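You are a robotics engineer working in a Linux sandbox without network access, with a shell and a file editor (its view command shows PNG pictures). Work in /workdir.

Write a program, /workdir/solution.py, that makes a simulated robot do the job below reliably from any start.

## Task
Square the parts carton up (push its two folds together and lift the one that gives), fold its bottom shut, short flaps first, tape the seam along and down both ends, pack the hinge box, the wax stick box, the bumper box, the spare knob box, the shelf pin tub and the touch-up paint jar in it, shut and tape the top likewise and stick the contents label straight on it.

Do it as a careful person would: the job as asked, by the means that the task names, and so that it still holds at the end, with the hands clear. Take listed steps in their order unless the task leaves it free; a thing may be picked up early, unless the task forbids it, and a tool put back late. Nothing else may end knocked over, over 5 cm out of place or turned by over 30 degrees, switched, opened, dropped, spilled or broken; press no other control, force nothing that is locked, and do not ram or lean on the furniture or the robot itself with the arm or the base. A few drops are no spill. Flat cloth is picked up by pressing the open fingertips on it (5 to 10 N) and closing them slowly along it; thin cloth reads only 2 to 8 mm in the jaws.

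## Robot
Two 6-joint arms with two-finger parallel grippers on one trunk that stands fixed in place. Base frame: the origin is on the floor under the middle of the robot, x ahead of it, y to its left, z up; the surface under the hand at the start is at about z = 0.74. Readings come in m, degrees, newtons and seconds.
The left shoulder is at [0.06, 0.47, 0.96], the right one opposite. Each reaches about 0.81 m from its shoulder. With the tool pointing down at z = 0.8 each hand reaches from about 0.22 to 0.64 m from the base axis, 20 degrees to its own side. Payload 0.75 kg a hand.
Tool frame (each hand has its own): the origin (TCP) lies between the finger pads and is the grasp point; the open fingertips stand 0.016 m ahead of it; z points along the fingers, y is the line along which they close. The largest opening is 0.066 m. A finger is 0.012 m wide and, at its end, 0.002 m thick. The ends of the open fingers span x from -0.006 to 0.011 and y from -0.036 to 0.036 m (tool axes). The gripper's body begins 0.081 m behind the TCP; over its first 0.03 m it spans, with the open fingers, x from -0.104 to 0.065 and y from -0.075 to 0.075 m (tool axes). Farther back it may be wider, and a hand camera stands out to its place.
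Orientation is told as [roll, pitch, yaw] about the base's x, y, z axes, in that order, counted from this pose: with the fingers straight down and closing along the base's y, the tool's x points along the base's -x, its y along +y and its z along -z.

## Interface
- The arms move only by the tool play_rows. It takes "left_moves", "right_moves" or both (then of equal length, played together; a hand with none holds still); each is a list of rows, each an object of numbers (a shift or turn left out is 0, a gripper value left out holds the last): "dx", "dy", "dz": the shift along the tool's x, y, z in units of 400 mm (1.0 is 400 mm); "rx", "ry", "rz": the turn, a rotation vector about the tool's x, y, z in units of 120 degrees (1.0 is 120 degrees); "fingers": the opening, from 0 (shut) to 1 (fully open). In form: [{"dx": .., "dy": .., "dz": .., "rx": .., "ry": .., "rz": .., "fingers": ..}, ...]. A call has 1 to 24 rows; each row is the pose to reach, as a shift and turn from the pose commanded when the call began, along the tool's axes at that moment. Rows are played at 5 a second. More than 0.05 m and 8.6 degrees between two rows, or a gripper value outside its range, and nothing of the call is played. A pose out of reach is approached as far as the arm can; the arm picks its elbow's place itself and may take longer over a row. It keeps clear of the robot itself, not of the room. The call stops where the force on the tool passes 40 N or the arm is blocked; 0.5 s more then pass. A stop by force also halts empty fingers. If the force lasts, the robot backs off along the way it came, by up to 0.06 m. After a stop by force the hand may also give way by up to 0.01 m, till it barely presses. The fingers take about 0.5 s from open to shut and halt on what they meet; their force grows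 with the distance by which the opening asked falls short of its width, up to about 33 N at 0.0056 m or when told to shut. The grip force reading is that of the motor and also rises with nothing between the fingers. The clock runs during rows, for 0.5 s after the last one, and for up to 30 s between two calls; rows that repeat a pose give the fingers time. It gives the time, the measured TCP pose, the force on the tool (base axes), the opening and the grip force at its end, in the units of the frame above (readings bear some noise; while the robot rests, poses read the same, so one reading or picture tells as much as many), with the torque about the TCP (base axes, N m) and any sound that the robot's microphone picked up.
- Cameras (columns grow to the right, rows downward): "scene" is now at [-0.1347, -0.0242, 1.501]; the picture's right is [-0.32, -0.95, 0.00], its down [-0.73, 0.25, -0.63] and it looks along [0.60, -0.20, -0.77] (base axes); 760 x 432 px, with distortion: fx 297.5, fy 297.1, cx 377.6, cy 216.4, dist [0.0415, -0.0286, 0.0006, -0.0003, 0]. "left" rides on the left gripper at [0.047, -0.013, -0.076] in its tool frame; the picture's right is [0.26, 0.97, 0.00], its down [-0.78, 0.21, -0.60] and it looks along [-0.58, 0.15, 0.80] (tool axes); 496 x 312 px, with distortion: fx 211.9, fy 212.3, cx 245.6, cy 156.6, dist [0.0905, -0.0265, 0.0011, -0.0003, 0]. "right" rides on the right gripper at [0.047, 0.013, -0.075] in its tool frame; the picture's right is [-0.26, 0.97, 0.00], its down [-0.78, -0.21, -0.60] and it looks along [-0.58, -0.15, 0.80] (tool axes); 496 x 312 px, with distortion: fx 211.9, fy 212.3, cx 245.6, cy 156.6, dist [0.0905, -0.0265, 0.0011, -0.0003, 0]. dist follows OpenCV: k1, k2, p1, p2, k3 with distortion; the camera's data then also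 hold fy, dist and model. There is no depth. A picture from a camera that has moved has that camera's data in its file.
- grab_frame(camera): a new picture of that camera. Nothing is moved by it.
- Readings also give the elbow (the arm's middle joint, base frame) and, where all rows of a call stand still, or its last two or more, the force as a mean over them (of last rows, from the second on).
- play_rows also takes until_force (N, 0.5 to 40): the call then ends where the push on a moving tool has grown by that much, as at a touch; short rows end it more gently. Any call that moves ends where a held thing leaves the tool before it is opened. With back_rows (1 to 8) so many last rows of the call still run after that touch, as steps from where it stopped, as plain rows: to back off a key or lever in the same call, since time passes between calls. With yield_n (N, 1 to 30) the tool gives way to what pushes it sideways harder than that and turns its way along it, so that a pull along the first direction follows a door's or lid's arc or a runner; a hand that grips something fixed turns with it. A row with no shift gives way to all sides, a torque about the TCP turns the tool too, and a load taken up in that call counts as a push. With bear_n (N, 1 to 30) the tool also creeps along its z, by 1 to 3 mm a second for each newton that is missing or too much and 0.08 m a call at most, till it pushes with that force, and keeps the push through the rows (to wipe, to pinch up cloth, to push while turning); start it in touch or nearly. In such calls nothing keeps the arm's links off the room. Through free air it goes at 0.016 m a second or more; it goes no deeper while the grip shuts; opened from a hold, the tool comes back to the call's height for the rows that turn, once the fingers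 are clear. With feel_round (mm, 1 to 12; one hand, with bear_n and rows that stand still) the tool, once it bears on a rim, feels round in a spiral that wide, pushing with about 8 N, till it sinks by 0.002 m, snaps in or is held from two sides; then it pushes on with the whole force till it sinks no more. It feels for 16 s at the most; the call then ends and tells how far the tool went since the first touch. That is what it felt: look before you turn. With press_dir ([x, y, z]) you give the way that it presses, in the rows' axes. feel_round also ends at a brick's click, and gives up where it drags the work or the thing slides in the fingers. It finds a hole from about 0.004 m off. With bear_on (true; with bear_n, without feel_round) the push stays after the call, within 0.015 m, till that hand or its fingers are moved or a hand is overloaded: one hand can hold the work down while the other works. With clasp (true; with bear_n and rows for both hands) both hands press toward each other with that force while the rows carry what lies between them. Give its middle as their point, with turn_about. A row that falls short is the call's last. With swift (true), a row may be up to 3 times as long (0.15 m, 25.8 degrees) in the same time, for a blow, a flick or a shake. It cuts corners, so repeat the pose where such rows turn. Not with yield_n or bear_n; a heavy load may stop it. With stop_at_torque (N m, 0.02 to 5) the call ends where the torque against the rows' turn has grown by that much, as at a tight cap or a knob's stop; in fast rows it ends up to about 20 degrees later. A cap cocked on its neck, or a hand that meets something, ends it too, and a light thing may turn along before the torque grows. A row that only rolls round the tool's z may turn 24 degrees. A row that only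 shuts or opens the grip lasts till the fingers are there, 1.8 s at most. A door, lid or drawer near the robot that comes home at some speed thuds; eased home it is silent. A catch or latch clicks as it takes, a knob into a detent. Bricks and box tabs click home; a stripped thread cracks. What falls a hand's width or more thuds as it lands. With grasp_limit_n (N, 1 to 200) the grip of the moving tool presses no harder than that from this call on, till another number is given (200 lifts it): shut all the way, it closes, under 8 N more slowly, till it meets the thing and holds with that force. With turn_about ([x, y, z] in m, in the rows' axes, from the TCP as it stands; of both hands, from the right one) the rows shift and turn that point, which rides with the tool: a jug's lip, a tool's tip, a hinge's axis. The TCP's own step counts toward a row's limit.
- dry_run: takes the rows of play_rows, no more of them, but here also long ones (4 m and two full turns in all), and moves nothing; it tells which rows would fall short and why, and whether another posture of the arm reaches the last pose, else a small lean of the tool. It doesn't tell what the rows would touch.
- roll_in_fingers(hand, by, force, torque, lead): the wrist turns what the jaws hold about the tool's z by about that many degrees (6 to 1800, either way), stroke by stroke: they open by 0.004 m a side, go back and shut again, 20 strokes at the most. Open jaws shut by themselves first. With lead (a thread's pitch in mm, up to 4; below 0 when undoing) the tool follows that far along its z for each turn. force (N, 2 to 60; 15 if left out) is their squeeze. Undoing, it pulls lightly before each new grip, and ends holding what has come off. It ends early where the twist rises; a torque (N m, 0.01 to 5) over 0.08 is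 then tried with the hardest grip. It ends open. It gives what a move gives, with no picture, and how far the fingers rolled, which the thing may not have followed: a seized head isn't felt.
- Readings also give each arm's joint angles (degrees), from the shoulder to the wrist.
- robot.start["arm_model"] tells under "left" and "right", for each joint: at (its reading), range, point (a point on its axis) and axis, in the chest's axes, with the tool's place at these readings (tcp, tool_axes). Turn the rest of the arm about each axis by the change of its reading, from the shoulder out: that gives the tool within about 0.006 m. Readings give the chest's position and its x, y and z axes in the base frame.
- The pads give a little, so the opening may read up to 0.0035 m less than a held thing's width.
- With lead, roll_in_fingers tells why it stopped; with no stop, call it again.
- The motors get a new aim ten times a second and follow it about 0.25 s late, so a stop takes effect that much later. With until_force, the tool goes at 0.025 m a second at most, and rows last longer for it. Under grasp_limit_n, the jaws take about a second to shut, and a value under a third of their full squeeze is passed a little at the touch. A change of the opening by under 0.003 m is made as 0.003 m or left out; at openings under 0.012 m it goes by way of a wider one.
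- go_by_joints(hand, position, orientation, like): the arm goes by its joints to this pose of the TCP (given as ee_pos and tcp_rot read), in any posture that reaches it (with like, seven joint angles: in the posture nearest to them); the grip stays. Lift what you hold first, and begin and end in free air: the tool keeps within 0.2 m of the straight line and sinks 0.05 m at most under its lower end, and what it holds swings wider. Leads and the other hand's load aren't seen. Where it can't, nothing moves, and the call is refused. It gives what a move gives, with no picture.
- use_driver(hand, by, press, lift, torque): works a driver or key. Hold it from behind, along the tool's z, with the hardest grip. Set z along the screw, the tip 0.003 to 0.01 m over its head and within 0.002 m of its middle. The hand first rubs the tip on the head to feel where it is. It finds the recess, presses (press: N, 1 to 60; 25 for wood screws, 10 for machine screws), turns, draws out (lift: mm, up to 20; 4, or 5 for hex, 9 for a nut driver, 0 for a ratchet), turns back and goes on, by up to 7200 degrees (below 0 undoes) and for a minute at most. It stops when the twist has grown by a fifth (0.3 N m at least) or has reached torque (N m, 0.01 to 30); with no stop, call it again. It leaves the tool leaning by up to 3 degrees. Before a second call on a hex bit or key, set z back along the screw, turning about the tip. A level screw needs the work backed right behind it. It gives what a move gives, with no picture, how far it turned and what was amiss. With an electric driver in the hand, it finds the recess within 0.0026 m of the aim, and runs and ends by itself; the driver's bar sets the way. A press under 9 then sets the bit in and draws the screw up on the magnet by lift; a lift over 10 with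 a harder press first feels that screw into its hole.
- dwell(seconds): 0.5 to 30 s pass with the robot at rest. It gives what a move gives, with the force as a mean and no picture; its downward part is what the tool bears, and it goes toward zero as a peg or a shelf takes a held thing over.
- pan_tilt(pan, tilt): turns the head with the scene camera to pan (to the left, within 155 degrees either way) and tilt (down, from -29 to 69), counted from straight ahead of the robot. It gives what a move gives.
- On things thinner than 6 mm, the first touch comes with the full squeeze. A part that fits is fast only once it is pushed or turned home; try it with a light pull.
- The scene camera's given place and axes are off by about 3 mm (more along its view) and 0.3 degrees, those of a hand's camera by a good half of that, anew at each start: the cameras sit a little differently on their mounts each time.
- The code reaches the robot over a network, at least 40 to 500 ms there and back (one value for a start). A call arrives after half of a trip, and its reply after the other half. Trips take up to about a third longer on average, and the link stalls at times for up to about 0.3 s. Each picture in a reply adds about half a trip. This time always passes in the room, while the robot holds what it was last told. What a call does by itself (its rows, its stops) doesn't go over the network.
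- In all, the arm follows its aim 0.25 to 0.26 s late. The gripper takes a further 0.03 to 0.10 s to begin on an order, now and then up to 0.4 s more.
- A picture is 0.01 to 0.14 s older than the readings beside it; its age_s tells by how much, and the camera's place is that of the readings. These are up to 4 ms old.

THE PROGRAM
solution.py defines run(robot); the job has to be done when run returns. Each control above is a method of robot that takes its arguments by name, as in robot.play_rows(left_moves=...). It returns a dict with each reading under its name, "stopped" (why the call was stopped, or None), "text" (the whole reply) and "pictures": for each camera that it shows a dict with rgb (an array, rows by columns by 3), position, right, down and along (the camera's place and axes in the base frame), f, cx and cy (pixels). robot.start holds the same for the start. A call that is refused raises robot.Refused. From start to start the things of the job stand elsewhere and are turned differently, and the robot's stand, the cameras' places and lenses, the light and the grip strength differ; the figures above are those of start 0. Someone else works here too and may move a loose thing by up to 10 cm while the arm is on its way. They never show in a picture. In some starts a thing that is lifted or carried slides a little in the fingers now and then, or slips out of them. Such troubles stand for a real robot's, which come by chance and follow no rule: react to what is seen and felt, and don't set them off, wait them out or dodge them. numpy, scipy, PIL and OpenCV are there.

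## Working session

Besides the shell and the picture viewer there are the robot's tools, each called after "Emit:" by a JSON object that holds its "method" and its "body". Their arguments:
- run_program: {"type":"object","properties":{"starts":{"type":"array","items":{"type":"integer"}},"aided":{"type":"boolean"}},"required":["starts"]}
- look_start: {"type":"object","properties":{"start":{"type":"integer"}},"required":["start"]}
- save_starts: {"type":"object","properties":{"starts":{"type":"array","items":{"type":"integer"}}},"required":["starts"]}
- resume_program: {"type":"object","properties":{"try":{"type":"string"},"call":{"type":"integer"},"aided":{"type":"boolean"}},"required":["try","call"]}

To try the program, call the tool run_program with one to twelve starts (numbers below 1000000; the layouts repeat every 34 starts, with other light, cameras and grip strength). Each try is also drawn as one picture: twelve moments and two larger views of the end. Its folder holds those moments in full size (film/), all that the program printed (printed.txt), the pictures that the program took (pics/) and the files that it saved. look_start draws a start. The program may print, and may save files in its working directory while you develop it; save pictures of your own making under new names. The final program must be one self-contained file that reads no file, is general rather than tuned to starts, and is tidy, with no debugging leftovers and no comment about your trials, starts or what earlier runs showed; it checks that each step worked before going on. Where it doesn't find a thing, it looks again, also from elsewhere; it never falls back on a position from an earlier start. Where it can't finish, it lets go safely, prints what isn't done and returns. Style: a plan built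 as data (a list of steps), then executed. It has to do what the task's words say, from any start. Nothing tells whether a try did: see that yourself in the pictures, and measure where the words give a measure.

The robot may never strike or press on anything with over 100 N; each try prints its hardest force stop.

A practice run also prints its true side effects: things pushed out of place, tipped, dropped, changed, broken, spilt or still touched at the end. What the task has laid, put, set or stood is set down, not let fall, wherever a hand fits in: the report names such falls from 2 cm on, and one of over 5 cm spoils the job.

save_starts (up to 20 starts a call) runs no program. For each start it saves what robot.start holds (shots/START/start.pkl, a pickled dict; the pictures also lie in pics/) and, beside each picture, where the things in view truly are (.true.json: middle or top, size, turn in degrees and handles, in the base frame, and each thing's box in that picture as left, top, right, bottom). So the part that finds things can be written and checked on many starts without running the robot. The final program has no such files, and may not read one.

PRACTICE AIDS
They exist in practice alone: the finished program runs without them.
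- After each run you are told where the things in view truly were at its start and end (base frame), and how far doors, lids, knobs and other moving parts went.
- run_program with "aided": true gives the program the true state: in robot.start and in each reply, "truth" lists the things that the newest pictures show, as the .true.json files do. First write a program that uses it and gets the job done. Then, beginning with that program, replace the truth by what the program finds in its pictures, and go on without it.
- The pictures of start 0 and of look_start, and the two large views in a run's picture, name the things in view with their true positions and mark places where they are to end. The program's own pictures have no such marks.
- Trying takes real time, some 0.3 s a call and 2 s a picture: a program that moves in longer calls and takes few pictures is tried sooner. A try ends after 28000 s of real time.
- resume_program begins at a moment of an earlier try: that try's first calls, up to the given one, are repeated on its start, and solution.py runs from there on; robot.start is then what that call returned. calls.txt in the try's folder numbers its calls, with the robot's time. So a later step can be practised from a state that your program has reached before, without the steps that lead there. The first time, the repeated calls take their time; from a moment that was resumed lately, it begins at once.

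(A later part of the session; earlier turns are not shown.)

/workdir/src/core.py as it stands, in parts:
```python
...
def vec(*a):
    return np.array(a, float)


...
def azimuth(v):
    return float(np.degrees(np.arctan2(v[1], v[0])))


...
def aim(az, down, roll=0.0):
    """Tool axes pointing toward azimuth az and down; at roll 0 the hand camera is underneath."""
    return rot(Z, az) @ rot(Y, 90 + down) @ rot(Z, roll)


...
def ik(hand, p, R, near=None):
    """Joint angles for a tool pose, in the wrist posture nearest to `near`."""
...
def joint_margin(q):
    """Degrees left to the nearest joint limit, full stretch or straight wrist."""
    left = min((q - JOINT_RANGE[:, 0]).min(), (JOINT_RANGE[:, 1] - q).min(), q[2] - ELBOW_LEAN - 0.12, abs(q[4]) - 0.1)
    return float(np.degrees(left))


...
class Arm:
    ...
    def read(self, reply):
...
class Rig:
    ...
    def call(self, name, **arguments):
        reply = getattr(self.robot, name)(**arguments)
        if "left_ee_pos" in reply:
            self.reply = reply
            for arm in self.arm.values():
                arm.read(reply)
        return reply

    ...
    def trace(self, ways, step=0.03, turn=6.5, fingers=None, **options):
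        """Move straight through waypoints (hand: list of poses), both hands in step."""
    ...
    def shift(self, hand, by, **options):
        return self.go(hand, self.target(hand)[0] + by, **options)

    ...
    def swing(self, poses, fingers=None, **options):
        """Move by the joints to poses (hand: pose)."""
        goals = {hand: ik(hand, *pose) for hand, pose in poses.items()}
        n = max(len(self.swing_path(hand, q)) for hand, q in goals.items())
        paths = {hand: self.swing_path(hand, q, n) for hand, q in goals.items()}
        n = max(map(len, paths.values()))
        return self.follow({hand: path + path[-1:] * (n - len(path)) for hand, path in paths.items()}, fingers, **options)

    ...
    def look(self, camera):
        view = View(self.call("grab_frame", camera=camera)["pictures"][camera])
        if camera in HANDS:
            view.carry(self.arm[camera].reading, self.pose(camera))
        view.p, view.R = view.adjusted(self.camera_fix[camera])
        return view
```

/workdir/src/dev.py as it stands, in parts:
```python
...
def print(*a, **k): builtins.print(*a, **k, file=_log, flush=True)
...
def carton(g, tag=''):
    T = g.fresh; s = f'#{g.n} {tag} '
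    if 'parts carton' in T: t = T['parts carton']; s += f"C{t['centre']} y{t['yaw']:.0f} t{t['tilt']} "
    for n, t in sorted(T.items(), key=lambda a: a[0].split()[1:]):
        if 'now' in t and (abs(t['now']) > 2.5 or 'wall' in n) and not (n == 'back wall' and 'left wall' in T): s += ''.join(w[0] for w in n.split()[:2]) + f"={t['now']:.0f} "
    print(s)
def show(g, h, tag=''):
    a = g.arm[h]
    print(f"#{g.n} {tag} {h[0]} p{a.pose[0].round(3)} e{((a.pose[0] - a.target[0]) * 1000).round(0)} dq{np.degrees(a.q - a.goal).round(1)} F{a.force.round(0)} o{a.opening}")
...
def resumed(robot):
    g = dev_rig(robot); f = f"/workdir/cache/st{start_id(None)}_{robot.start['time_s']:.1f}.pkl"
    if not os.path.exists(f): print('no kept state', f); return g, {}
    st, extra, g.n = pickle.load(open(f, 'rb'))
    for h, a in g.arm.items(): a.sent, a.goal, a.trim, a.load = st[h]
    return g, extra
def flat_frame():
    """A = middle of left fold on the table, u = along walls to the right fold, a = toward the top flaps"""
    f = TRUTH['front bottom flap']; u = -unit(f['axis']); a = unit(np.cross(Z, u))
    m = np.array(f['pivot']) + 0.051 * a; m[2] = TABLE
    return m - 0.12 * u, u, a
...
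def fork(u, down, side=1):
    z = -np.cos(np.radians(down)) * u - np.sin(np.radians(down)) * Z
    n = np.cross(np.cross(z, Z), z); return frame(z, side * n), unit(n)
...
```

```bash
cd /workdir && cat src/core.py
```

```text
import cv2
import numpy as np
from scipy import ndimage
from scipy.optimize import least_squares, minimize
from scipy.spatial.transform import Rotation

# ---------------------------------------------------------------- geometry

X, Y, Z = np.eye(3)
TABLE = 0.74
DOWN = np.diag([-1.0, 1.0, -1.0])
HANDS = ("left", "right")


class Trouble(Exception):
    """A step could not be done."""


class OutOfReach(Trouble):
    """The arm cannot take that pose."""


def vec(*a):
    return np.array(a, float)


def unit(v):
    return np.asarray(v, float) / np.linalg.norm(v)


def rot(axis, degrees):
    return Rotation.from_rotvec(unit(axis) * np.radians(degrees)).as_matrix()


def turn_of(R):
    """Rotation vector of R, in degrees."""
    return Rotation.from_matrix(R).as_rotvec(degrees=True)


def turned(vector):
    return Rotation.from_rotvec(vector, degrees=True).as_matrix()


def heading(degrees):
    return vec(np.cos(np.radians(degrees)), np.sin(np.radians(degrees)), 0)


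def azimuth(v):
    return float(np.degrees(np.arctan2(v[1], v[0])))


def wrap(degrees, period=360.0):
    return (degrees + period / 2) % period - period / 2


def frame(z, y):
    """Tool axes with the fingers along z, closing along y."""
    z = unit(z)
    y = unit(y - np.dot(y, z) * z)
    return np.column_stack([np.cross(y, z), y, z])


def aim(az, down, roll=0.0):
    """Tool axes pointing toward azimuth az and down; at roll 0 the hand camera is underneath."""
    return rot(Z, az) @ rot(Y, 90 + down) @ rot(Z, roll)


def between(a, b, k):
    return a[0] + (b[0] - a[0]) * k, a[1] @ turned(turn_of(a[1].T @ b[1]) * k)


def steps_needed(a, b, step, turn):
    far = max(np.linalg.norm(b[0] - a[0]) / step, np.linalg.norm(turn_of(a[1].T @ b[1])) / turn)
    return max(1, int(np.ceil(far - 1e-6)))


# ---------------------------------------------------------------- arm kinematics

SHOULDER = {"left": vec(0.06, 0.47, 0.96), "right": vec(0.06, -0.47, 0.96)}
ELBOW = vec(0.0595, 0.0, 0.3)
UPPER_ARM, ELBOW_LEAN = np.linalg.norm(ELBOW), np.arctan2(ELBOW[0], ELBOW[2])
FOREARM, WRIST_TO_TCP = 0.3, 0.1997
JOINT_RANGE = np.radians([[-175, 175], [-104, 70], [2, 178], [-175, 175], [-105, 126], [-175, 175]])
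JOINT_FRICTION = np.radians([0.17, 1.0, 0.5, 0.15, 0.23, 0.2])
JOINT_STIFFNESS = vec(170, 230, 200, 60, 110, 25)


def about_z(a):
    c, s = np.cos(a), np.sin(a)
    return np.array([[c, -s, 0], [s, c, 0], [0, 0, 1]])


def about_y(a):
    c, s = np.cos(a), np.sin(a)
    return np.array([[c, 0, s], [0, 1, 0], [-s, 0, c]])


def chain(hand, q):
    """Point and axis of each joint, and the tool pose."""
    R0 = about_z(q[0])
    R1 = R0 @ about_y(q[1])
    R2 = R1 @ about_y(q[2])
    R3 = R2 @ about_z(q[3])
    R = R3 @ about_y(q[4]) @ about_z(q[5])
    shoulder = SHOULDER[hand]
    elbow = shoulder + R1 @ ELBOW
    wrist = elbow + FOREARM * R2[:, 2]
    points = np.array([shoulder, shoulder, elbow, wrist, wrist, wrist])
    axes = np.array([Z, R0[:, 1], R0[:, 1], R2[:, 2], R3[:, 1], R[:, 2]])
    return points, axes, (wrist + WRIST_TO_TCP * R[:, 2], R)


def fk(hand, q):
    return chain(hand, q)[2]


def ik(hand, p, R, near=None):
    """Joint angles for a tool pose, in the wrist posture nearest to `near`."""
    w = p - WRIST_TO_TCP * R[:, 2] - SHOULDER[hand]
    cosine = (w @ w - UPPER_ARM ** 2 - FOREARM ** 2) / (2 * UPPER_ARM * FOREARM)
    if abs(cosine) > 1:
        raise OutOfReach(f"the {hand} arm does not reach {np.round(p, 3)}")
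    bend = np.arccos(cosine)
    q0 = np.arctan2(w[1], w[0])
    q1 = (np.arctan2(np.hypot(w[0], w[1]), w[2]) - ELBOW_LEAN
          - np.arctan2(FOREARM * np.sin(bend), UPPER_ARM + FOREARM * cosine))
    q2 = bend + ELBOW_LEAN
    W = (about_z(q0) @ about_y(q1 + q2)).T @ R
    q3, q4, q5 = np.arctan2(W[1, 2], W[0, 2]), np.arccos(np.clip(W[2, 2], -1, 1)), np.arctan2(W[2, 1], -W[2, 0])
    q = vec(q0, q1, q2, q3, q4, q5)
    if near is None:
        return q
    flipped = vec(q0, q1, q2, q3 - np.copysign(np.pi, q3), -q4, q5 - np.copysign(np.pi, q5))
    return min((q, flipped), key=lambda s: np.abs(s - near).sum())


def joint_margin(q):
    """Degrees left to the nearest joint limit, full stretch or straight wrist."""
    left = min((q - JOINT_RANGE[:, 0]).min(), (JOINT_RANGE[:, 1] - q).min(), q[2] - ELBOW_LEAN - 0.12, abs(q[4]) - 0.1)
    return float(np.degrees(left))


def joint_torques(hand, q, force, at):
    points, axes, _ = chain(hand, q)
    return np.cross(axes, at - points) @ force


def sag(hand, q, load):
    """How far the soft joints give under the arm's own weight and a load (newtons, place in the tool frame)."""
    points, axes, (p, R) = chain(hand, q)
    own = (joint_torques(hand, q, -5.5 * Z, points[2]) * [0, 1, 0, 0, 0, 0]
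           + joint_torques(hand, q, -6.9 * Z, (points[2] + points[3]) / 2) * [0, 1, 1, 0, 0, 0]
           + joint_torques(hand, q, -8.8 * Z, points[3] + 0.08 * R[:, 2]))
    give = np.radians(own * [0, 0.2, 0.17, 0, 0, 0] + [0, -0.72, -0.58, 0, 0, 0])
    return give + joint_torques(hand, q, -load[0] * Z, p + R @ load[1]) / JOINT_STIFFNESS


# ---------------------------------------------------------------- motion

NO_LOAD = (0.0, np.zeros(3))


class Arm:
    """One arm's state. Poses are true ones: the readings corrected by the calibrated joint offsets."""

    def __init__(self, hand, reply):
        self.hand = hand
        self.offset = np.zeros(6)
        self.load = NO_LOAD
        self.read(reply)
        self.resync()

    def read(self, reply):
        hand = self.hand
        angles = np.radians(np.delete(reply[hand + "_joint angles"], 2))
        self.angles = angles * ([-1, 1, 1, -1, 1, -1] if hand == "left" else 1)
        self.reading = (np.array(reply[hand + "_ee_pos"], float),
                        Rotation.from_euler("xyz", reply[hand + "_tcp_rot"], degrees=True).as_matrix() @ DOWN)
        self.opening = reply[hand + "_opening"]
        self.force = np.array(reply[hand + "_contact_force"], float)

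    def resync(self):
        """Take the measured pose as the commanded one, as the robot does after a stop."""
        self.sent = self.reading
        self.goal = self.q
        self.trim = np.zeros(6)

    def corrected(self, offset):
        (p0, R0), (p1, R1) = fk(self.hand, self.angles), fk(self.hand, self.angles + offset)
        return self.reading[0] + p1 - p0, R1 @ R0.T @ self.reading[1]

    @property
    def pose(self):
        return self.corrected(self.offset)

    @property
    def q(self):
        rough = self.angles + self.offset
        try:
            fine = ik(self.hand, *self.pose, near=rough)
        except OutOfReach:
            return rough
        return fine if np.abs(fine - rough).max() < 0.006 else rough

    @property
    def target(self):
        return fk(self.hand, self.goal)

    def command(self, q, lead):
        """The pose to send so that the soft joints come to q; lead overcomes their friction."""
        c = q - self.offset - sag(self.hand, q, self.load) + self.trim + lead * JOINT_FRICTION
        c[2] = max(c[2], ELBOW_LEAN + 0.08)
        return fk(self.hand, np.clip(c, JOINT_RANGE[:, 0] + 0.01, JOINT_RANGE[:, 1] - 0.01))

    def commands(self, path, start):
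        lead, out = np.zeros(6), []
        for before, q in zip([start] + path, path):
            lead = np.clip(lead + (q - before) / np.radians(0.12), -1, 1)
            out.append(self.command(q, lead))
        return out + [out[-1], self.command(path[-1], np.zeros(6))]

    def joints_along(self, poses):
        path, q = [], self.goal
        for p, R in poses:
            before, q = q, ik(self.hand, p, R, near=q)
            if np.abs(q - before).max() > 0.9 or np.any(q < JOINT_RANGE[:, 0]) or np.any(q > JOINT_RANGE[:, 1]):
                raise OutOfReach(f"the {self.hand} arm's joints cannot follow to {np.round(p, 3)}")
            path.append(q)
        return path


class Rig:
    """Moves both arms and takes pictures."""

    def __init__(self, robot):
        self.robot = robot
        self.arm = {hand: Arm(hand, robot.start) for hand in HANDS}
        self.reply = robot.start
        self.camera_fix = {name: np.zeros(6) for name in ("scene",) + HANDS}

    def call(self, name, **arguments):
        reply = getattr(self.robot, name)(**arguments)
        if "left_ee_pos" in reply:
            self.reply = reply
            for arm in self.arm.values():
                arm.read(reply)
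        return reply

    def pose(self, hand):
        return self.arm[hand].pose

    def target(self, hand):
        return self.arm[hand].target

    def send(self, poses, fingers, **options):
        """Play commanded poses (hand: list); False if the robot stopped or fell short."""
        rows = {hand: [] for hand in poses}
        for k in range(len(next(iter(poses.values())))):
            last = {hand: rows[hand][-1] if k else self.arm[hand].sent for hand in poses}
            n = max(steps_needed(last[hand], poses[hand][k], 0.048, 8.3) for hand in poses)
            for hand in poses:
                rows[hand] += [between(last[hand], poses[hand][k], (i + 1) / n) for i in range(n)]
        for first in range(0, len(next(iter(rows.values()))), 24):
            moves = {}
            for hand in rows:
                p0, R0 = self.arm[hand].sent
                moves[hand + "_moves"] = [
                    dict(zip(("dx", "dy", "dz", "rx", "ry", "rz"),
                             np.r_[R0.T @ (p - p0) / 0.4, turn_of(R0.T @ R) / 120].tolist()),
                         **({} if fingers.get(hand) is None else {"fingers": float(fingers[hand])}))
                    for p, R in rows[hand][first:first + 24]]
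            reply = self.call("play_rows", **moves, **options)
            halted = bool(reply["stopped"]) or "now the measured one" in reply["text"]
            for hand in rows:
                if halted:
                    self.arm[hand].resync()
                else:
                    self.arm[hand].sent = rows[hand][first:first + 24][-1]
            if halted:
                return False
        return True

    def follow(self, paths, fingers=None, start=None, **options):
        """Follow joint paths (hand: list of joint vectors) of equal length."""
        poses = {hand: self.arm[hand].commands(path, (start or {}).get(hand, self.arm[hand].goal))
                 for hand, path in paths.items()}
        for hand, path in paths.items():
            self.arm[hand].goal = path[-1]
        return self.send(poses, fingers or {}, **options)

    def trace(self, ways, step=0.03, turn=6.5, fingers=None, **options):
        """Move straight through waypoints (hand: list of poses), both hands in step."""
        dense = {hand: [] for hand in ways}
        for k in range(len(next(iter(ways.values())))):
            last = {hand: ways[hand][k - 1] if k else self.target(hand) for hand in ways}
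            n = max(steps_needed(last[hand], ways[hand][k], step, turn) for hand in ways)
            for hand in ways:
                dense[hand] += [between(last[hand], ways[hand][k], (i + 1) / n) for i in range(n)]
        return self.follow({hand: self.arm[hand].joints_along(dense[hand]) for hand in ways}, fingers, **options)

    def go(self, hand, p=None, R=None, fingers=None, **options):
        now = self.target(hand)
        pose = (now[0] if p is None else np.asarray(p, float), now[1] if R is None else R)
        return self.trace({hand: [pose]}, fingers={hand: fingers}, **options)

    def shift(self, hand, by, **options):
        return self.go(hand, self.target(hand)[0] + by, **options)

    def swing_path(self, hand, q, least=1):
        q0 = self.arm[hand].goal
        n = max(least, int(np.degrees(np.abs(q - q0).max()) / 9) + 1)
        while True:
            path = [q0 + (q - q0) * k / n for k in range(n + 1)]
            poses = [fk(hand, s) for s in path]
            if all(steps_needed(a, b, 0.036, 7.0) == 1 for a, b in zip(poses, poses[1:])):
                return path[1:]
            n += 1 + n // 8

    def swing(self, poses, fingers=None, **options):
        """Move by the joints to poses (hand: pose)."""
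        goals = {hand: ik(hand, *pose) for hand, pose in poses.items()}
        n = max(len(self.swing_path(hand, q)) for hand, q in goals.items())
        paths = {hand: self.swing_path(hand, q, n) for hand, q in goals.items()}
        n = max(map(len, paths.values()))
        return self.follow({hand: path + path[-1:] * (n - len(path)) for hand, path in paths.items()}, fingers, **options)

    def settle(self, hand, within=0.002, tries=3):
        """In free air: work off what is left between the target and the measured pose."""
        arm = self.arm[hand]
        for attempt in range(tries):
            (p, R), (p1, R1) = arm.pose, arm.target
            if np.linalg.norm(p1 - p) < within and np.linalg.norm(turn_of(R1 @ R.T)) < 0.7:
                break
            q = arm.q
            arm.trim = np.clip(arm.trim + (0.8 if attempt else 0.6) * (arm.goal - q), -0.05, 0.05)
            if not self.follow({hand: [arm.goal]}, start={hand: q}):
                break

    def grip(self, hand, opening, rows=4, **options):
        """Set the fingers (0 shut, 1 open) and return their opening in metres."""
        self.send({hand: [self.arm[hand].sent] * rows}, {hand: opening}, **options)
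        return self.arm[hand].opening

    def look(self, camera):
        view = View(self.call("grab_frame", camera=camera)["pictures"][camera])
        if camera in HANDS:
            view.carry(self.arm[camera].reading, self.pose(camera))
        view.p, view.R = view.adjusted(self.camera_fix[camera])
        return view
```

```bash
cd /workdir && cat src/cam.py src/calib.py src/dev.py; cat hdr.py lr.sh sh.sh tools.py
```

```text
# ---------------------------------------------------------------- cameras

class View:
    """A picture with its camera model."""

    def __init__(self, picture):
        self.rgb = np.ascontiguousarray(picture["rgb"])
        self.height, self.width = self.rgb.shape[:2]
        self.p = np.array(picture["position"], float)
        u, _, vt = np.linalg.svd(np.column_stack([picture["right"], picture["down"], picture["along"]]))
        self.R = u @ vt
        self.f = vec(picture["f"], picture.get("fy", picture["f"]))
        self.centre = vec(picture["cx"], picture["cy"])
        self.dist = np.array(picture.get("dist", np.zeros(5)), float)

    def carry(self, old, new):
        """Move the camera with its hand from one tool pose to another."""
        R = new[1] @ old[1].T
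        self.p, self.R = new[0] + R @ (self.p - old[0]), R @ self.R

    def adjusted(self, fix):
        """The camera pose after a small shift (mm) and turn (degrees) on its mount."""
        return self.p + self.R @ fix[:3] / 1000, self.R @ turned(fix[3:])

    def _distort(self, x, y):
        k1, k2, p1, p2, k3 = self.dist
        r = np.minimum(x * x + y * y, 2.6)
        g = 1 + r * (k1 + r * (k2 + r * k3))
        return np.stack([x * g + 2 * p1 * x * y + p2 * (r + 2 * x * x),
                         y * g + p1 * (r + 2 * y * y) + 2 * p2 * x * y], -1)

    def project(self, points):
        c = (np.asarray(points, float) - self.p) @ self.R
        depth = np.maximum(c[..., 2], 1e-3)
        x, y = np.clip(c[..., 0] / depth, -4, 4), np.clip(c[..., 1] / depth, -4, 4)
        return np.where(c[..., 2:] > 0.01, self._distort(x, y) * self.f + self.centre, -1000.0)

    def local_rays(self, pixels):
        wanted = (np.asarray(pixels, float) - self.centre) / self.f
        n = wanted.copy()
        for _ in range(10):
            n = n + wanted - self._distort(n[..., 0], n[..., 1])
        return np.concatenate([n, np.ones_like(n[..., :1])], -1)

    def rays(self, pixels):
        return self.local_rays(pixels) @ self.R.T

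    def on_plane(self, pixels, z):
        d = self.rays(pixels)
        return self.p + d * ((z - self.p[2]) / d[..., 2:])

    def shows(self, pixels, margin=2):
        return np.all((pixels > margin) & (pixels < vec(self.width, self.height) - 1 - margin), -1)

    def sample(self, image, pixels):
        shape = pixels.shape[:-1]
        grid = np.clip(pixels, -10, 3000).astype(np.float32).reshape(shape[0], -1, 2)
        return cv2.remap(image, grid[..., 0], grid[..., 1], cv2.INTER_LINEAR).reshape(shape + image.shape[2:])

    def top_view(self, image, xs, ys, z=TABLE):
        """The image laid on a level plane; rows follow xs, columns ys."""
        x, y = np.meshgrid(xs, ys, indexing="ij")
        return self.sample(image, self.project(np.stack([x, y, np.full_like(x, z)], -1)))


# ---------------------------------------------------------------- calibration on the taped rectangle

MARK = vec(0.328, 0.438)


def blueness(view):
    rgb = view.rgb.astype(np.float32) + 6
    return cv2.GaussianBlur(np.log(rgb[..., 2] / rgb[..., 0]), (0, 0), 0.6)


def find_mark(view):
    """Middle of the blue rectangle on the bench, from a picture that shows most of it."""
    xs, ys = np.arange(0.0, 0.95, 0.003), np.arange(-0.9, 0.25, 0.003)
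    top = view.top_view(blueness(view), xs, ys)
    half = np.round(MARK / 0.006).astype(int)
    template = np.zeros(2 * half + 1, np.float32)
    template[[0, -1], :] = template[:, [0, -1]] = 1
    ridges = [np.clip(np.minimum(top - np.roll(top, 6, axis), top - np.roll(top, -6, axis)), 0, 0.8) for axis in (0, 1)]
    score = cv2.filter2D(np.maximum(*ridges), -1, template / template.sum())
    i, j = np.unravel_index(score.argmax(), score.shape)
    if score[i, j] < 0.15:
        raise Trouble("the marked work place is not in view")
    return vec(xs[i], ys[j])


def tape_sightings(view, mark, reach):
    """Rays to the middle line of the rectangle's tape, each with the outward normal of its side."""
    across = np.arange(-reach - 0.014, reach + 0.014, 0.0005)
    blue, bright = blueness(view), view.rgb.astype(np.float32).sum(2)
    rays, normals = [], []
    for normal, along in ((X, Y), (-X, Y), (Y, X), (-Y, X)):
        middle = np.r_[mark, TABLE] + normal * np.r_[MARK / 2, 0]
        points = middle + np.linspace(-0.46, 0.46, 26)[:, None] * along * np.r_[MARK, 0]
        pixels = view.project(points[:, None] + across[:, None] * normal)
        for point, b, light, seen in zip(points, view.sample(blue, pixels), view.sample(bright, pixels), view.shows(pixels)):
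            if seen.sum() < 44:
                continue
            peak = np.argmax(np.where(seen & (light > 150), b, -9))
            base = np.percentile(b[seen], 25)
            level = (b[peak] + base) / 2
            low = high = peak
            while low > 0 and b[low] > level:
                low -= 1
            while high < len(b) - 1 and b[high] > level:
                high += 1
            if b[peak] - base < 0.7 or low < 6 or high > len(b) - 7 or not seen[[low - 6, high + 6]].all():
                continue
            if max(b[low - 6], b[high + 6]) > base + 0.4:
                continue
            start = across[low] + 0.0005 * (level - b[low]) / (b[low + 1] - b[low])
            end = across[high] - 0.0005 * (level - b[high]) / (b[high - 1] - b[high])
            if 0.008 < end - start < 0.018:
                rays.append(view.local_rays(view.project(point + normal * (start + end) / 2)))
                normals.append(normal[:2])
    return np.reshape(rays, (-1, 3)), np.reshape(normals, (-1, 2))


def tape_misfit(pose, f, mark, rays, normals):
    """Distances in pixels between the sightings and the rectangle."""
    d = rays @ pose[1].T
    t = (TABLE - pose[0][2]) / d[:, 2]
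    off = ((pose[0][:2] + d[:, :2] * t[:, None] - mark) * normals).sum(1) - np.abs(normals) @ MARK / 2
    return off / t * f / np.hypot(1, (d[:, :2] * normals).sum(1) / d[:, 2])


def fit_calibration(shots, mark):
    """Joint offsets, camera mount errors and the rectangle's middle that explain the shots (camera, view, joints)."""
    slot = {"left": 0, "right": 6, "scene": 12}
    spread = np.r_[[1.0, 1.0, 1.0, 3.0, 3.0, 3.0] * 2, [2.0] * 3, [0.15] * 3, [2.0] * 3, [0.15] * 3,
                   [3.0] * 3, [0.3] * 3, 30, 30]
    given = [(view.p, view.R) for _, view, _ in shots]

    def place(x, k):
        camera, view, q = shots[k]
        view.p, view.R = given[k]
        if camera in HANDS:
            view.carry(fk(camera, q), fk(camera, q + np.radians(x[slot[camera]:][:6])))
        view.p, view.R = view.adjusted(x[12 + slot[camera]:][:6])
        return view

    def misfit(x, seen):
        parts = []
        for k in range(len(shots)):
            view = place(x, k)
            parts.append(tape_misfit((view.p, view.R), view.f[0], mark + x[30:] / 1000, *seen[k]))
        return np.concatenate(parts + [0.6 * x / spread])

    x = np.zeros(32)
    for reach, scale in ((0.06, 6.0), (0.03, 2.0), (0.012, 0.6), (0.008, 0.4)):
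        seen = [tape_sightings(place(x, k), mark + x[30:] / 1000, reach) for k in range(len(shots))]
        x = least_squares(misfit, x, args=(seen,), loss="cauchy", f_scale=scale, x_scale=spread, max_nfev=25).x
    good = np.split(np.abs(misfit(x, seen)[:-32]) < 0.8, np.cumsum([len(s[0]) for s in seen])[:-1])
    for (_, view, _), pose in zip(shots, given):
        view.p, view.R = pose
    return {"offset": {hand: np.radians(x[slot[hand]:][:6]) for hand in HANDS},
            "fix": {camera: x[12 + slot[camera]:][:6] for camera in slot},
            "mark": mark + x[30:] / 1000,
            "support": {camera: sum(g.sum() > 12 for g, shot in zip(good, shots) if shot[0] == camera) for camera in slot}}


REST = {"left": (vec(0.30, 0.42, 1.05), DOWN), "right": (vec(0.26, -0.66, 1.10), DOWN)}
CALIBRATION_POSES = {
    "left": [((0.51, 0.0, 0.95), (-40, 50, 80)), ((0.28, -0.09, 0.95), (-50, 60, 90)), ((0.32, 0.09, 0.95), (-180, 70, -90)),
             ((0.29, -0.12, 0.95), (-10, 20, 110)), ((0.36, -0.05, 0.98), (-130, 20, -110)),
             ((0.33, -0.03, 0.97), (-80, 40, -110)), ((0.28, -0.11, 0.96), (-100, 70, -110))],
    "right": [((0.27, -0.59, 0.96), (130, 70, 40)), ((0.49, -0.56, 0.96), (90, 40, 30)), ((0.28, -0.26, 0.96), (170, 80, 110)),
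              ((0.29, -0.57, 1.03), (60, 40, 110)), ((0.29, -0.44, 1.0), (-50, 40, -100)),
              ((0.51, -0.16, 0.96), (-20, 90, 60)), ((0.46, -0.28, 0.97), (110, 40, -120))]}


def calibrate(rig):
    """Find the joint offsets and camera mounts from views of the rectangle; returns its middle."""
    rig.swing(REST, {"left": 1, "right": 1})
    rig.call("pan_tilt", pan=-20, tilt=52)
    shots = [("scene", rig.look("scene"), None)]
    mark = find_mark(shots[0][1])
    for hand in HANDS:
        for p, angles in CALIBRATION_POSES[hand]:
            rig.swing({hand: (vec(*p), aim(*angles))})
            rig.call("dwell", seconds=0.5)
            shots.append((hand, rig.look(hand), rig.arm[hand].q))
        rig.swing({hand: REST[hand]})
    return fit_calibration(shots, mark)


def use_calibration(rig, fit):
    rig.camera_fix = fit["fix"]
    for hand, arm in rig.arm.items():
        arm.goal = arm.goal + fit["offset"][hand] - arm.offset
        arm.offset = fit["offset"][hand]
import builtins, pickle, os, json, glob, time
np.set_printoptions(precision=4, suppress=True, linewidth=170)
_log = open('log.txt', 'w')
def print(*a, **k): builtins.print(*a, **k, file=_log, flush=True)
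TRUTH = {}
_call = Rig.call
def _dev_call(self, name, **kw):
    self.n = getattr(self, 'n', 0) + 1
    r = _call(self, name, **kw)
    self.fresh = {t['name'].replace('parts carton ', ''): t for t in r.get('truth', []) or []}
    TRUTH.update(self.fresh)
    if 'left_ee_pos' in r:
        odd = [l for l in r["text"].split("\n") if not l.startswith(("time_s", "left_", "right_", "chest", "head", "left joints", "right joints", "truth", "stops so far"))]
        if odd: print("   >>", self.n, [o[:150] for o in odd])
    return r
Rig.call = _dev_call
def carton(g, tag=''):
    T = g.fresh; s = f'#{g.n} {tag} '
    if 'parts carton' in T: t = T['parts carton']; s += f"C{t['centre']} y{t['yaw']:.0f} t{t['tilt']} "
    for n, t in sorted(T.items(), key=lambda a: a[0].split()[1:]):
        if 'now' in t and (abs(t['now']) > 2.5 or 'wall' in n) and not (n == 'back wall' and 'left wall' in T): s += ''.join(w[0] for w in n.split()[:2]) + f"={t['now']:.0f} "
    print(s)
def show(g, h, tag=''):
    a = g.arm[h]
    print(f"#{g.n} {tag} {h[0]} p{a.pose[0].round(3)} e{((a.pose[0] - a.target[0]) * 1000).round(0)} dq{np.degrees(a.q - a.goal).round(1)} F{a.force.round(0)} o{a.opening}")
def start_id(robot):
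    return int(os.getcwd().split('start')[-1].split('_')[0]) if 'start' in os.getcwd() else int(os.environ.get('START', 0))
def dev_rig(robot):
    g = Rig(robot); g.n = 0
    g.fresh = {t['name'].replace('parts carton ', ''): t for t in robot.start.get('truth', [])}; TRUTH.update(g.fresh)
    f = f'/workdir/cache/cal{start_id(robot)}.pkl'
    if os.path.exists(f): fit = pickle.load(open(f, 'rb'))
    else:
        fit = calibrate(g); pickle.dump(fit, open(f, 'wb')); print({k: v for k, v in fit.items() if k != 'offset'}, {h: np.degrees(v).round(2) for h, v in fit['offset'].items()})
    use_calibration(g, fit); g.mark = fit['mark']
    return g
def keep(g, **extra):
    """state for resume_program"""
    st = {h: (a.sent, a.goal, a.trim, a.load) for h, a in g.arm.items()}
    pickle.dump((st, extra, g.n), open(f"/workdir/cache/st{start_id(None)}_{g.reply['time_s']:.1f}.pkl", 'wb')); print('KEEP call', g.n, 'time', g.reply['time_s'], list(extra))
def resumed(robot):
    g = dev_rig(robot); f = f"/workdir/cache/st{start_id(None)}_{robot.start['time_s']:.1f}.pkl"
    if not os.path.exists(f): print('no kept state', f); return g, {}
    st, extra, g.n = pickle.load(open(f, 'rb'))
    for h, a in g.arm.items(): a.sent, a.goal, a.trim, a.load = st[h]
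    return g, extra
def flat_frame():
    """A = middle of left fold on the table, u = along walls to the right fold, a = toward the top flaps"""
    f = TRUTH['front bottom flap']; u = -unit(f['axis']); a = unit(np.cross(Z, u))
    m = np.array(f['pivot']) + 0.051 * a; m[2] = TABLE
    return m - 0.12 * u, u, a
def devpick(g, h, n, s):
    t=TRUTH[n]; c=np.array(t['centre']); c[2]=max(c[2],0.759)
    az=azimuth(c-SHOULDER[h]); yaw=az+wrap(t['yaw']-az,180) if 'box' in n else az
    for tilt in range(0,50,5):
        R=rot(np.cross(heading(az),Z),tilt)@rot(Z,yaw)@DOWN
        try:
            if min(joint_margin(ik(h,c+d*Z,R)) for d in (0,0.08))>8: break
        except Trouble: pass
    g.swing({h:(c+0.08*Z,R)},{h:1}); g.settle(h); g.go(h,c,step=0.015); g.settle(h)
    print(n, g.grip(h,0)); g.go(h,c+0.08*Z)
    R2=rot(Z,-yaw if 'box' in n else -az)@R; p=vec(*s,c[2])
    g.swing({h:(p+0.08*Z,R2)}); g.settle(h); g.go(h,p,step=0.015); g.grip(h,1); g.go(h,p+0.08*Z); print(TRUTH[n]['centre'])
def watch(g, n=8, dt=0.5):
    for k in range(n): g.call('dwell', seconds=dt); carton(g, f"t={g.reply['time_s']:.1f}")
def keepview(g, cam, name):
    v = g.look(cam); pickle.dump(v.__dict__, open(f'view_{name}.pkl', 'wb')); return v
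ROLLER = vec(0.2376, -0.0348, 0)
def gun_axes(s, lean):
    c, sn = np.cos(np.radians(lean)), np.sin(np.radians(lean))
    ex = -(c * Z + sn * s); ey = -(c * s - sn * Z)
    return np.column_stack([ex, ey, np.cross(ex, ey)])
def gun_tool(grip, roller, s, lean):
    G = gun_axes(s, lean); return roller + G @ (grip[0] - ROLLER), G @ grip[1]
def gun_state(g, grip, tag=''):
    p, R = g.pose('right'); G = R @ grip[1].T; o = p - G @ grip[0]; t = g.fresh.get('red tape gun')
    s = f"#{g.n} {tag} roller{(o + G @ ROLLER).round(3)} e{((p - g.target('right')[0]) * 1000).round(0)} dq{np.degrees(g.arm['right'].q - g.arm['right'].goal).round(1)} F{g.arm['right'].force.round(0)} o{g.arm['right'].opening}"
    if t: s += f" slip h{(G.T @ (t['handles'][0] - o) * 1000).round(0)} c{((G.T @ (t['centre'] - o) - [.0934, .017, 0]) * 1000).round(0)} tilt {t['tilt']} vs {np.degrees(np.arccos(G[2,2])):.1f}"
    print(s)
def dev_take_gun(g, beta, at=0.05, depth=0.006):
    h = 'right'; grip = (vec(at, 0, -depth), aim(0, 90 - beta))
    for k in range(2):
        t = TRUTH['red tape gun']; G = rot(Z, t['yaw']); P = t['handles'][0] + G @ grip[0]; R = G @ grip[1]
        g.swing({h: (P + 0.08 * Z, R)}, {h: 0.62}); g.look(h)
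    g.settle(h); g.go(h, P + 0.04 * Z); g.settle(h); g.go(h, P, step=0.015); print('grip', g.grip(h, 0)); gun_state(g, grip)
    g.arm[h].load = (5.5, grip[1].T @ (vec(0.11, 0.01, 0) - grip[0]))
    return grip, (P, R)
def tip(p, R): return p - 0.016 * R[:, 2], R
def fork(u, down, side=1):
    z = -np.cos(np.radians(down)) * u - np.sin(np.radians(down)) * Z
    n = np.cross(np.cross(z, Z), z); return frame(z, side * n), unit(n)
def box_truth(g):
    """centre, u (left->right wall), a (bottom->top), m (front->back wall) from whatever is in view"""
    T = g.fresh; th = np.radians(next((T[n]['now'] if n != 'back wall' else 180 - T[n]['now'] for n in ('left wall', 'right wall', 'back wall') if n in T), 90))
    e = 0.1725 * vec(np.cos(th), 0, np.sin(th)); P, Q = [], []
    mid = {'front': -e / 2, 'back': e / 2, 'left': vec(-0.1225, 0, 0), 'right': vec(0.1225, 0, 0)}
    for n, t in T.items():
        w = n.split()
        if n == 'parts carton': P.append(mid['front']); Q.append(t['centre'])
        elif w[-1] == 'wall': P.append(mid[w[0]]); Q.append(t['centre'])
        elif w[-1] == 'flap': P.append(mid[w[0]] + vec(0, (0.051 if w[0] in ('front', 'back') else 0.047) * (1 if w[1] == 'top' else -1), 0)); Q.append(t['pivot'])
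    P, Q = np.array(P), np.array(Q); r, res = Rotation.align_vectors(Q - Q.mean(0), P - P.mean(0)); R = r.as_matrix()
    c = Q.mean(0) - R @ P.mean(0); print(f'   box c{c.round(3)} u{R[:,0].round(2)} a{R[:,1].round(2)} th{np.degrees(th):.0f} n{len(P)} res{res*1000:.1f}')
    return c, R[:, 0], R[:, 1], R[:, 2]
for _f in ('core','cam','calib','dev'): exec(compile(open(f'/workdir/src/{_f}.py').read(),_f,'exec'))
#!/bin/bash
# print last run dir
ls -d /workdir/runs/*/ | sort | tail -${1:-1} | head -1
#!/bin/bash
# sh.sh N cols scale : log + montage of last N pics
cd /workdir; d=$(./lr.sh); cut -c1-${W:-200} $d/log.txt; [ -n "$1" ] && python3 mont.py /tmp/a.png ${2:-3} ${3:-0.7} $(ls $d/pics/*.png | tail -$1)
import pickle,json,glob,sys,os
from PIL import Image
for _f in ('core','cam'): exec(open(f'/workdir/src/{_f}.py').read())
def loadpic(f):
    d=json.load(open(f.replace('.png','.json'))); d['rgb']=np.array(Image.open(f).convert('RGB')); return d
def truth0(s): return {t['name']:t for c in('left','right','scene') for t in json.load(open(f'/workdir/shots/{s}/pics/000_{c}.true.json'))['things']}
def save(im,f='/tmp/a.png'): Image.fromarray(np.ascontiguousarray(im)).save(f)
def lastrun(k=1): return sorted(glob.glob('/workdir/runs/*/'))[-k]
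np.set_printoptions(precision=4,suppress=True,linewidth=170)
def joints_of(h,r): return np.radians(np.delete(r[h+'_joint angles'],2))*([-1,1,1,-1,1,-1] if h=='left' else 1)
def loadview(f):
    v=View.__new__(View); v.__dict__.update(pickle.load(open(f,'rb'))); return v
```

View /workdir/start0/pics/000_scene.png

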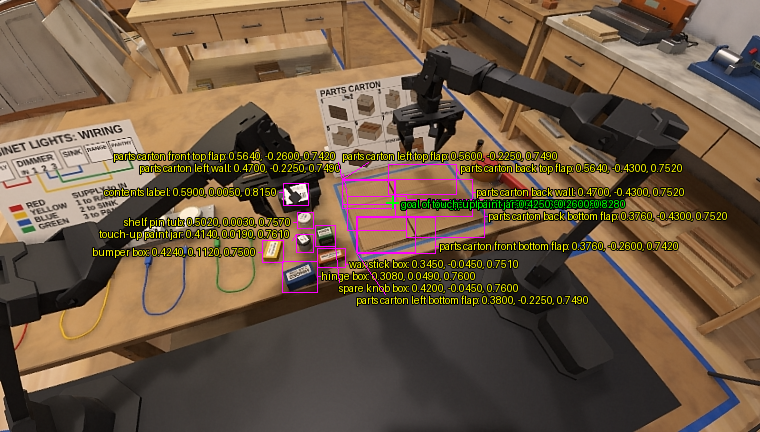

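```bash
cd /workdir && ls runs; python3 -c "
import json
for t in json.load(open('shots/0/pics/000_scene.true.json'))['things']: print(t)
" | cut -c1-330
```

```text
002_start0
003_start0
004_start0
005_start0
006_start0
007_start0
008_start0
008_start13
008_start4
009_start0
010_start0
011_start0
012_start0
013_start0
014_start0
015_start0
016_start0
017_start0
018_start0
019_start0
020_start0
021_start0
022_start0
{'name': 'hinge box', 'centre': [0.308, 0.049, 0.76], 'size': [0.078, 0.044, 0.04], 'yaw': 97.0, 'tilt': 0, 'foot_top_z': [0.74, 0.78], 'box': [282, 261, 317, 292]}
{'name': 'parts carton inside', 'top': [0.425, -0.26, 0.828], 'size': [0.228, 0.158], 'yaw': -90.0}
{'name': 'wax stick box', 'centre': [0.345, -0.045, 0.751], 'size': [0.075, 0.032, 0.022], 'yaw': -89.0, 'tilt': 0, 'foot_top_z': [0.74, 0.762], 'box': [317, 248, 345, 267]}
{'name': 'bumper box', 'centre': [0.424, 0.112, 0.75], 'size': [0.062, 0.04, 0.02], 'yaw': 159.0, 'tilt': 0, 'foot_top_z': [0.74, 0.76], 'box': [262, 240, 283, 262]}
{'name': 'spare knob box', 'centre': [0.42, -0.045, 0.76], 'size': [0.046, 0.042, 0.04], 'yaw': -89.0, 'tilt': 0, 'foot_top_z': [0.74, 0.78], 'box': [315, 225, 335, 246]}
{'name': 'shelf pin tub', 'centre': [0.502, 0.003, 0.757], 'size': [0.041, 0.041, 0.034], 'yaw': 146.0, 'tilt': 0, 'foot_top_z': [0.74, 0.774], 'box': [297, 212, 313, 228]}
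{'name': 'touch-up paint jar', 'centre': [0.414, 0.019, 0.761], 'size': [0.041, 0.041, 0.042], 'yaw': -159.0, 'tilt': 0, 'foot_top_z': [0.74, 0.782], 'box': [296, 234, 313, 252]}
{'name': 'contents label', 'centre': [0.59, 0.005, 0.815], 'size': [0.076, 0.114, 0.0], 'yaw': -90.0, 'tilt': 0, 'foot_top_z': [0.814, 0.816], 'box': [283, 183, 308, 205]}
{'name': 'parts carton front bottom flap', 'centre': [0.376, -0.26, 0.742], 'handles': [[0.341, -0.221, 0.742]], 'moves': 'turns', 'axis': [0.0, 1.0, 0.0], 'pivot': [0.419, -0.26, 0.742], 'now': 0.0, 'shut_open': [90.0, 0.0], 'box': [357, 217, 435, 253]}
{'name': 'parts carton left bottom flap', 'centre': [0.38, -0.225, 0.749], 'handles': [[0.345, -0.252, 0.75]], 'moves': 'turns', 'axis': [0.0, -1.0, 0.03], 'pivot': [0.423, -0.225, 0.749], 'now': 0.0, 'shut_open': [90.0, 0.0], 'box': [356, 216, 415, 252]}
{'name': 'parts carton back bottom flap', 'centre': [0.376, -0.43, 0.752], 'handles': [[0.341, -0.469, 0.752]], 'moves': 'turns', 'axis': [0.0, -1.0, 0.0], 'pivot': [0.419, -0.43, 0.752], 'now': 0.0, 'shut_open': [90.0, 0.0], 'box': [406, 199, 484, 237]}
{'name': 'parts carton left wall', 'centre': [0.47, -0.225, 0.749], 'moves': 'turns', 'axis': [-1.0, 0.0, 0.0], 'pivot': [0.47, -0.31, 0.75], 'now': 2.0, 'shut_open': [90.0, 0.0], 'box': [347, 196, 406, 230]}
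{'name': 'parts carton back wall', 'centre': [0.47, -0.43, 0.752], 'moves': 'turns', 'axis': [-1.0, 0.0, 0.0], 'pivot': [0.47, -0.55, 0.75], 'now': 178.0, 'shut_open': [90.0, 0.0], 'box': [395, 179, 472, 216]}
{'name': 'parts carton left top flap', 'centre': [0.56, -0.225, 0.749], 'handles': [[0.595, -0.225, 0.749]], 'moves': 'turns', 'axis': [0.0, 1.0, -0.03], 'pivot': [0.517, -0.225, 0.749], 'now': 0.0, 'shut_open': [90.0, 0.0], 'box': [342, 179, 394, 208]}
{'name': 'parts carton front top flap', 'centre': [0.564, -0.26, 0.742], 'handles': [[0.599, -0.26, 0.742]], 'moves': 'turns', 'axis': [0.0, -1.0, 0.0], 'pivot': [0.521, -0.26, 0.742], 'now': 0.0, 'shut_open': [90.0, 0.0], 'box': [342, 180, 395, 204]}
{'name': 'parts carton back top flap', 'centre': [0.564, -0.43, 0.752], 'handles': [[0.599, -0.43, 0.752]], 'moves': 'turns', 'axis': [0.0, 1.0, 0.0], 'pivot': [0.521, -0.43, 0.752], 'now': 0.0, 'shut_open': [90.0, 0.0], 'box': [388, 164, 456, 194]}
```

```bash
cd /workdir && cat > /tmp/t.py <<'E'
exec(open('tools.py').read())
def tip(p, R): return p - 0.016 * R[:, 2], R
for A in ((0.39,-0.10),(0.36,-0.16),(0.36,-0.22)):
  for az in (-90,-75,-60):
    for down in (42,50,60):
        s=''
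        for roll in (90,-90,0):
            try: q=ik('left',*tip(vec(*A,0.742),aim(az,down,roll))); s+=f' r{roll}: m{joint_margin(q):.0f} {np.degrees(q).round()}'
            except Trouble: s+=' x'
        print(A,az,down,s)
E
python3 /tmp/t.py; cat mock.py; cat runs/012_start0/solution.py 2>/dev/null | head -40; ls runs/012_start0
```

```text
(0.39, -0.1) -90 42  r90: m-1 [ -51.   58.   69.  -68.   30. -176.] r-90: m12 [-51.  58.  69. -68.  30.   4.] r0: m12 [-51.  58.  69. -68.  30.  94.]
(0.39, -0.1) -90 50  r90: m11 [-53.  59.  63. -45.  33. 161.] r-90: m11 [-53.  59.  63. -45.  33. -19.] r0: m11 [-53.  59.  63. -45.  33.  71.]
(0.39, -0.1) -90 60  r90: m8 [-54.  62.  52. -25.  44. 140.] r-90: m8 [-54.  62.  52. -25.  44. -40.] r0: m8 [-54.  62.  52. -25.  44.  50.]
(0.39, -0.1) -75 42  r90: m-2 [ -55.   55.   76.  -80.   15. -177.] r-90: m9 [-55.  55.  76. -80.  15.   3.] r0: m9 [-55.  55.  76. -80.  15.  93.]
(0.39, -0.1) -75 50  r90: m14 [-56.  56.  70. -37.  20. 140.] r-90: m14 [-56.  56.  70. -37.  20. -40.] r0: m14 [-56.  56.  70. -37.  20.  50.]
(0.39, -0.1) -75 60  r90: m11 [-57.  59.  58. -15.  35. 118.] r-90: m11 [-57.  59.  58. -15.  35. -62.] r0: m11 [-57.  59.  58. -15.  35.  28.]
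(0.39, -0.1) -60 42  r90: m-5 [ -60.   54.   79. -173.    1.  -97.] r-90: m-5 [ -60.   54.   79. -173.    1.   83.] r0: m-5 [ -60.   54.   79. -173.    1.  173.]
(0.39, -0.1) -60 50  r90: m8 [-60.  55.  72.  -0.  14.  90.] r-90: m8 [-60.  55.  72.  -0.  14. -90.] r0: m8 [-60.  55.  72.  -0.  14.   0.]
(0.39, -0.1) -60 60  r90: m12 [-60.  58.  60.  -0.  32.  90.] r-90: m12 [-60.  58.  60.  -0.  32. -90.] r0: m12 [-60.  58.  60.  -0.  32.   0.]
(0.36, -0.16) -90 42  r90: m5 [-57.  65.  55. -56.  29. 165.] r-90: m5 [-57.  65.  55. -56.  29. -15.] r0: m5 [-57.  65.  55. -56.  29.  75.]
(0.36, -0.16) -90 50  r90: m3 [-59.  67.  46. -34.  37. 144.] r-90: m3 [-59.  67.  46. -34.  37. -36.] r0: m3 [-59.  67.  46. -34.  37.  54.]
(0.36, -0.16) -90 60  r90: m-6 [-60.  76.  22. -17.  56. 126.] r-90: m-6 [-60.  76.  22. -17.  56. -54.] r0: m-6 [-60.  76.  22. -17.  56.  36.]
(0.36, -0.16) -75 42  r90: m8 [-61.  61.  63. -48.  13. 147.] r-90: m8 [-61.  61.  63. -48.  13. -33.] r0: m8 [-61.  61.  63. -48.  13.  57.]
(0.36, -0.16) -75 50  r90: m7 [-62.  63.  54. -20.  25. 118.] r-90: m7 [-62.  63.  54. -20.  25. -62.] r0: m7 [-62.  63.  54. -20.  25.  28.]
(0.36, -0.16) -75 60  r90: m-0 [-63.  70.  35.  -9.  46. 107.] r-90: m-0 [-63.  70.  35.  -9.  46. -73.] r0: m-0 [-63.  70.  35.  -9.  46.  17.]
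(0.36, -0.16) -60 42  r90: m3 [-66.  61.  64.  29.   9.  57.] r-90: m3 [ -66.   61.   64.   29.    9. -123.] r0: m3 [-66.  61.  64.  29.   9. -33.]
(0.36, -0.16) -60 50  r90: m8 [-66.  62.  55.   9.  23.  77.] r-90: m8 [ -66.   62.   55.    9.   23. -103.] r0: m8 [-66.  62.  55.   9.  23. -13.]
(0.36, -0.16) -60 60  r90: m1 [-65.  69.  37.   4.  44.  83.] r-90: m1 [-65.  69.  37.   4.  44. -97.] r0: m1 [-65.  69.  37.   4.  44.  -7.]
(0.36, -0.22) -90 42  x x x
(0.36, -0.22) -90 50  x x x
(0.36, -0.22) -90 60  x x x
(0.36, -0.22) -75 42  r90: m-7 [-64.  77.  29. -17.  28. 113.] r-90: m-7 [-64.  77.  29. -17.  28. -67.] r0: m-7 [-64.  77.  29. -17.  28.  23.]
(0.36, -0.22) -75 50  x x x
(0.36, -0.22) -75 60  x x x
(0.36, -0.22) -60 42  r90: m-7 [-68.  77.  30.  14.  27.  72.] r-90: m-7 [ -68.   77.   30.   14.   27. -108.] r0: m-7 [-68.  77.  30.  14.  27. -18.]
(0.36, -0.22) -60 50  x x x
(0.36, -0.22) -60 60  x x x
"""kinematic dry check of solution.py: python3 mock.py [start]"""
import sys,pickle,json,os,runpy,copy,glob
exec(open('/workdir/src/core.py').read())
class Mock:
    class Refused(Exception): pass
    def __init__(s,n):
        s.start=pickle.load(open(f'/workdir/shots/{n}/start.pkl','rb'))
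        s.start['truth']=[t for c in('scene','left','right') for t in json.load(open(f'/workdir/shots/{n}/pics/000_{c}.true.json'))['things']]
        s.start['truth'].append({'name': 'red tape gun', 'centre': [0.494, -0.681, 0.769], 'yaw': 10.0, 'tilt': 0,'handles': [[0.405, -0.714, 0.769]]})
        s.r=dict(s.start); A={h:Arm(h,s.r) for h in HANDS}; s.P={h:A[h].reading for h in A}; s.Q={h:A[h].angles for h in A}; s.n=0
    def play_rows(s,**k):
        s.n+=1
        for h in SHOULDER:
            p0,R0=s.P[h]
            for row in k.get(h+'_moves',[]):
                p=p0+R0@vec(*[row.get(a,0) for a in('dx','dy','dz')])*.4;R=R0@turned(vec(*[row.get(a,0) for a in('rx','ry','rz')])*120)
                q=ik(h,p,R,s.Q[h])
                if (q<JOINT_RANGE[:,0]).any() or (q>JOINT_RANGE[:,1]).any() or np.abs(q-s.Q[h]).max()>0.6: print('MOCK: bad row call',s.n,h,p,np.degrees(q).round())
                s.P[h]=p,R;s.Q[h]=q
            q=np.degrees(s.Q[h]); 
            if h=='left': q[[0,3,5]]*=-1
            s.r[h+'_ee_pos']=s.P[h][0];s.r[h+'_tcp_rot']=Rotation.from_matrix(s.P[h][1]@DOWN.T).as_euler('xyz',degrees=True);s.r[h+'_joint angles']=np.insert(q,2,0)
        s.r['text']='time_s';s.r['time_s']=-1.0; return dict(s.r)
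    def __getattr__(s,n):
        def f(**k): s.n+=1; return dict(s.r)
        return f
os.makedirs('/tmp/mock',exist_ok=True);os.chdir('/tmp/mock');n=int(sys.argv[1]) if len(sys.argv)>1 else 0;os.environ['START']=str(n)
runpy.run_path('/workdir/solution.py')['run'](Mock(n));print('mock ok')
for _f in ('core','cam','calib','dev'): exec(compile(open(f'/workdir/src/{_f}.py').read(),_f,'exec'))
def run(robot):
    g,_=resumed(robot); g.look('scene'); L,Rr='left','right'
    A,u,a=flat_frame(); print(A,u,a)
    C=A+0.41*u; az=azimuth(u)
    RL=aim(-45,42); RR=aim(az+180,45)
    PL=A-0.02*a-0.016*RL[:,2]+0.004*Z-0.002*u; PR=C-0.016*RR[:,2]+0.005*Z-0.02*a
    g.swing({L:(PL-0.02*u+0.06*Z,RL),Rr:(PR+0.02*u+0.06*Z,RR)},{L:0,Rr:1}); g.settle(L); g.settle(Rr)
    g.trace({L:[(PL-0.02*u,RL)],Rr:[(PR+0.02*u,RR)]},step=0.01); show(g,L); show(g,Rr); carton(g)
    g.trace({L:[(PL+0.006*u,RL)],Rr:[(PR-0.008*u,RR)]},step=0.005); show(g,L); show(g,Rr); carton(g); g.look(Rr); g.look(L); g.look('scene'); 
    B=A+0.24*u
    for th in (5,10,20,30,45,60,75,90):
        c=B+0.17*(np.cos(np.radians(th))*u+np.sin(np.radians(th))*Z)
        g.go(Rr,c+(PR-C)-0.014*u,step=0.008); show(g,L,th); show(g,Rr); carton(g)
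        if th in (20,60,90): g.look('scene')
    g.call('dwell',seconds=0.5); keep(g)
    g.shift(Rr,0.06*u,step=0.008); carton(g,'released'); g.call('dwell',seconds=3); carton(g); g.look('scene')
calls.txt
film
film.png
log.txt
pics
printed.txt
solution.py
```

```bash
cd /workdir && cat hdr.py - > solution.py <<'E'
def run(robot):
    g,_=resumed(robot); L,Rr='left','right'
    for lroll,lh,kind,down,h in ((-90,-0.001,'side',45,0.003),(-90,-0.001,'side',38,0.003),(-90,-0.001,'side',60,0.001),(-90,-0.001,'fork',45,0.010),(-90,-0.001,'fork',45,0.006),(-90,-0.001,'fork',58,0.010),(-90,-0.001,'side',85,-0.001),(0,0.002,'side',45,0.003)):
        g.look('scene'); A,u,a=flat_frame(); print('====',lroll,lh,kind,down,h,A)
        B=A+0.24*u; RL=aim(azimuth(u)+15,50,lroll); RR,n=fork(u,down)
        if kind=='side': RR,n=aim(azimuth(-u),down),0*n
        PL=A+lh*Z
        def hand(pt): return pt+0.033*n-0.016*RR[:,2],RR
        def arc(th,push):
            t=np.radians(th); return hand(B+0.170*(np.cos(t)*u+np.sin(t)*Z)+(h-0.006)*Z-push*u)
        p0=A+0.41*u+h*Z
        g.swing({L:tip(PL-0.015*u+0.03*Z,RL),Rr:hand(p0+0.015*u+0.03*Z)},{L:0,Rr:1}); 
        g.trace({L:[tip(PL-0.014*u,RL)],Rr:[hand(p0+0.014*u)]},step=0.015); show(g,L); show(g,Rr)
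        g.trace({L:[tip(PL+0.008*u,RL)],Rr:[arc(2,0.012)]},step=0.006); show(g,L); show(g,Rr); carton(g)
        for th in (8,14,20):
            g.go(Rr,*arc(th,0.014),step=0.01); show(g,Rr,th); carton(g)
        g.go(Rr,*arc(2,0.004),step=0.015); g.trace({L:[tip(PL-0.02*u+0.04*Z,RL)],Rr:[hand(p0+0.02*u+0.05*Z)]}); carton(g,'back')
        if TRUTH['left wall']['now']>2.5:
            R=aim(90,80); p=A+0.17*u+0.012*Z; g.swing({Rr:tip(p+0.06*Z,R)}); g.go(Rr,*tip(p-0.002*Z,R)); g.call('dwell',seconds=2); g.shift(Rr,0.06*Z); carton(g,'flattened')
E
echo ok
```

```text
ok
```

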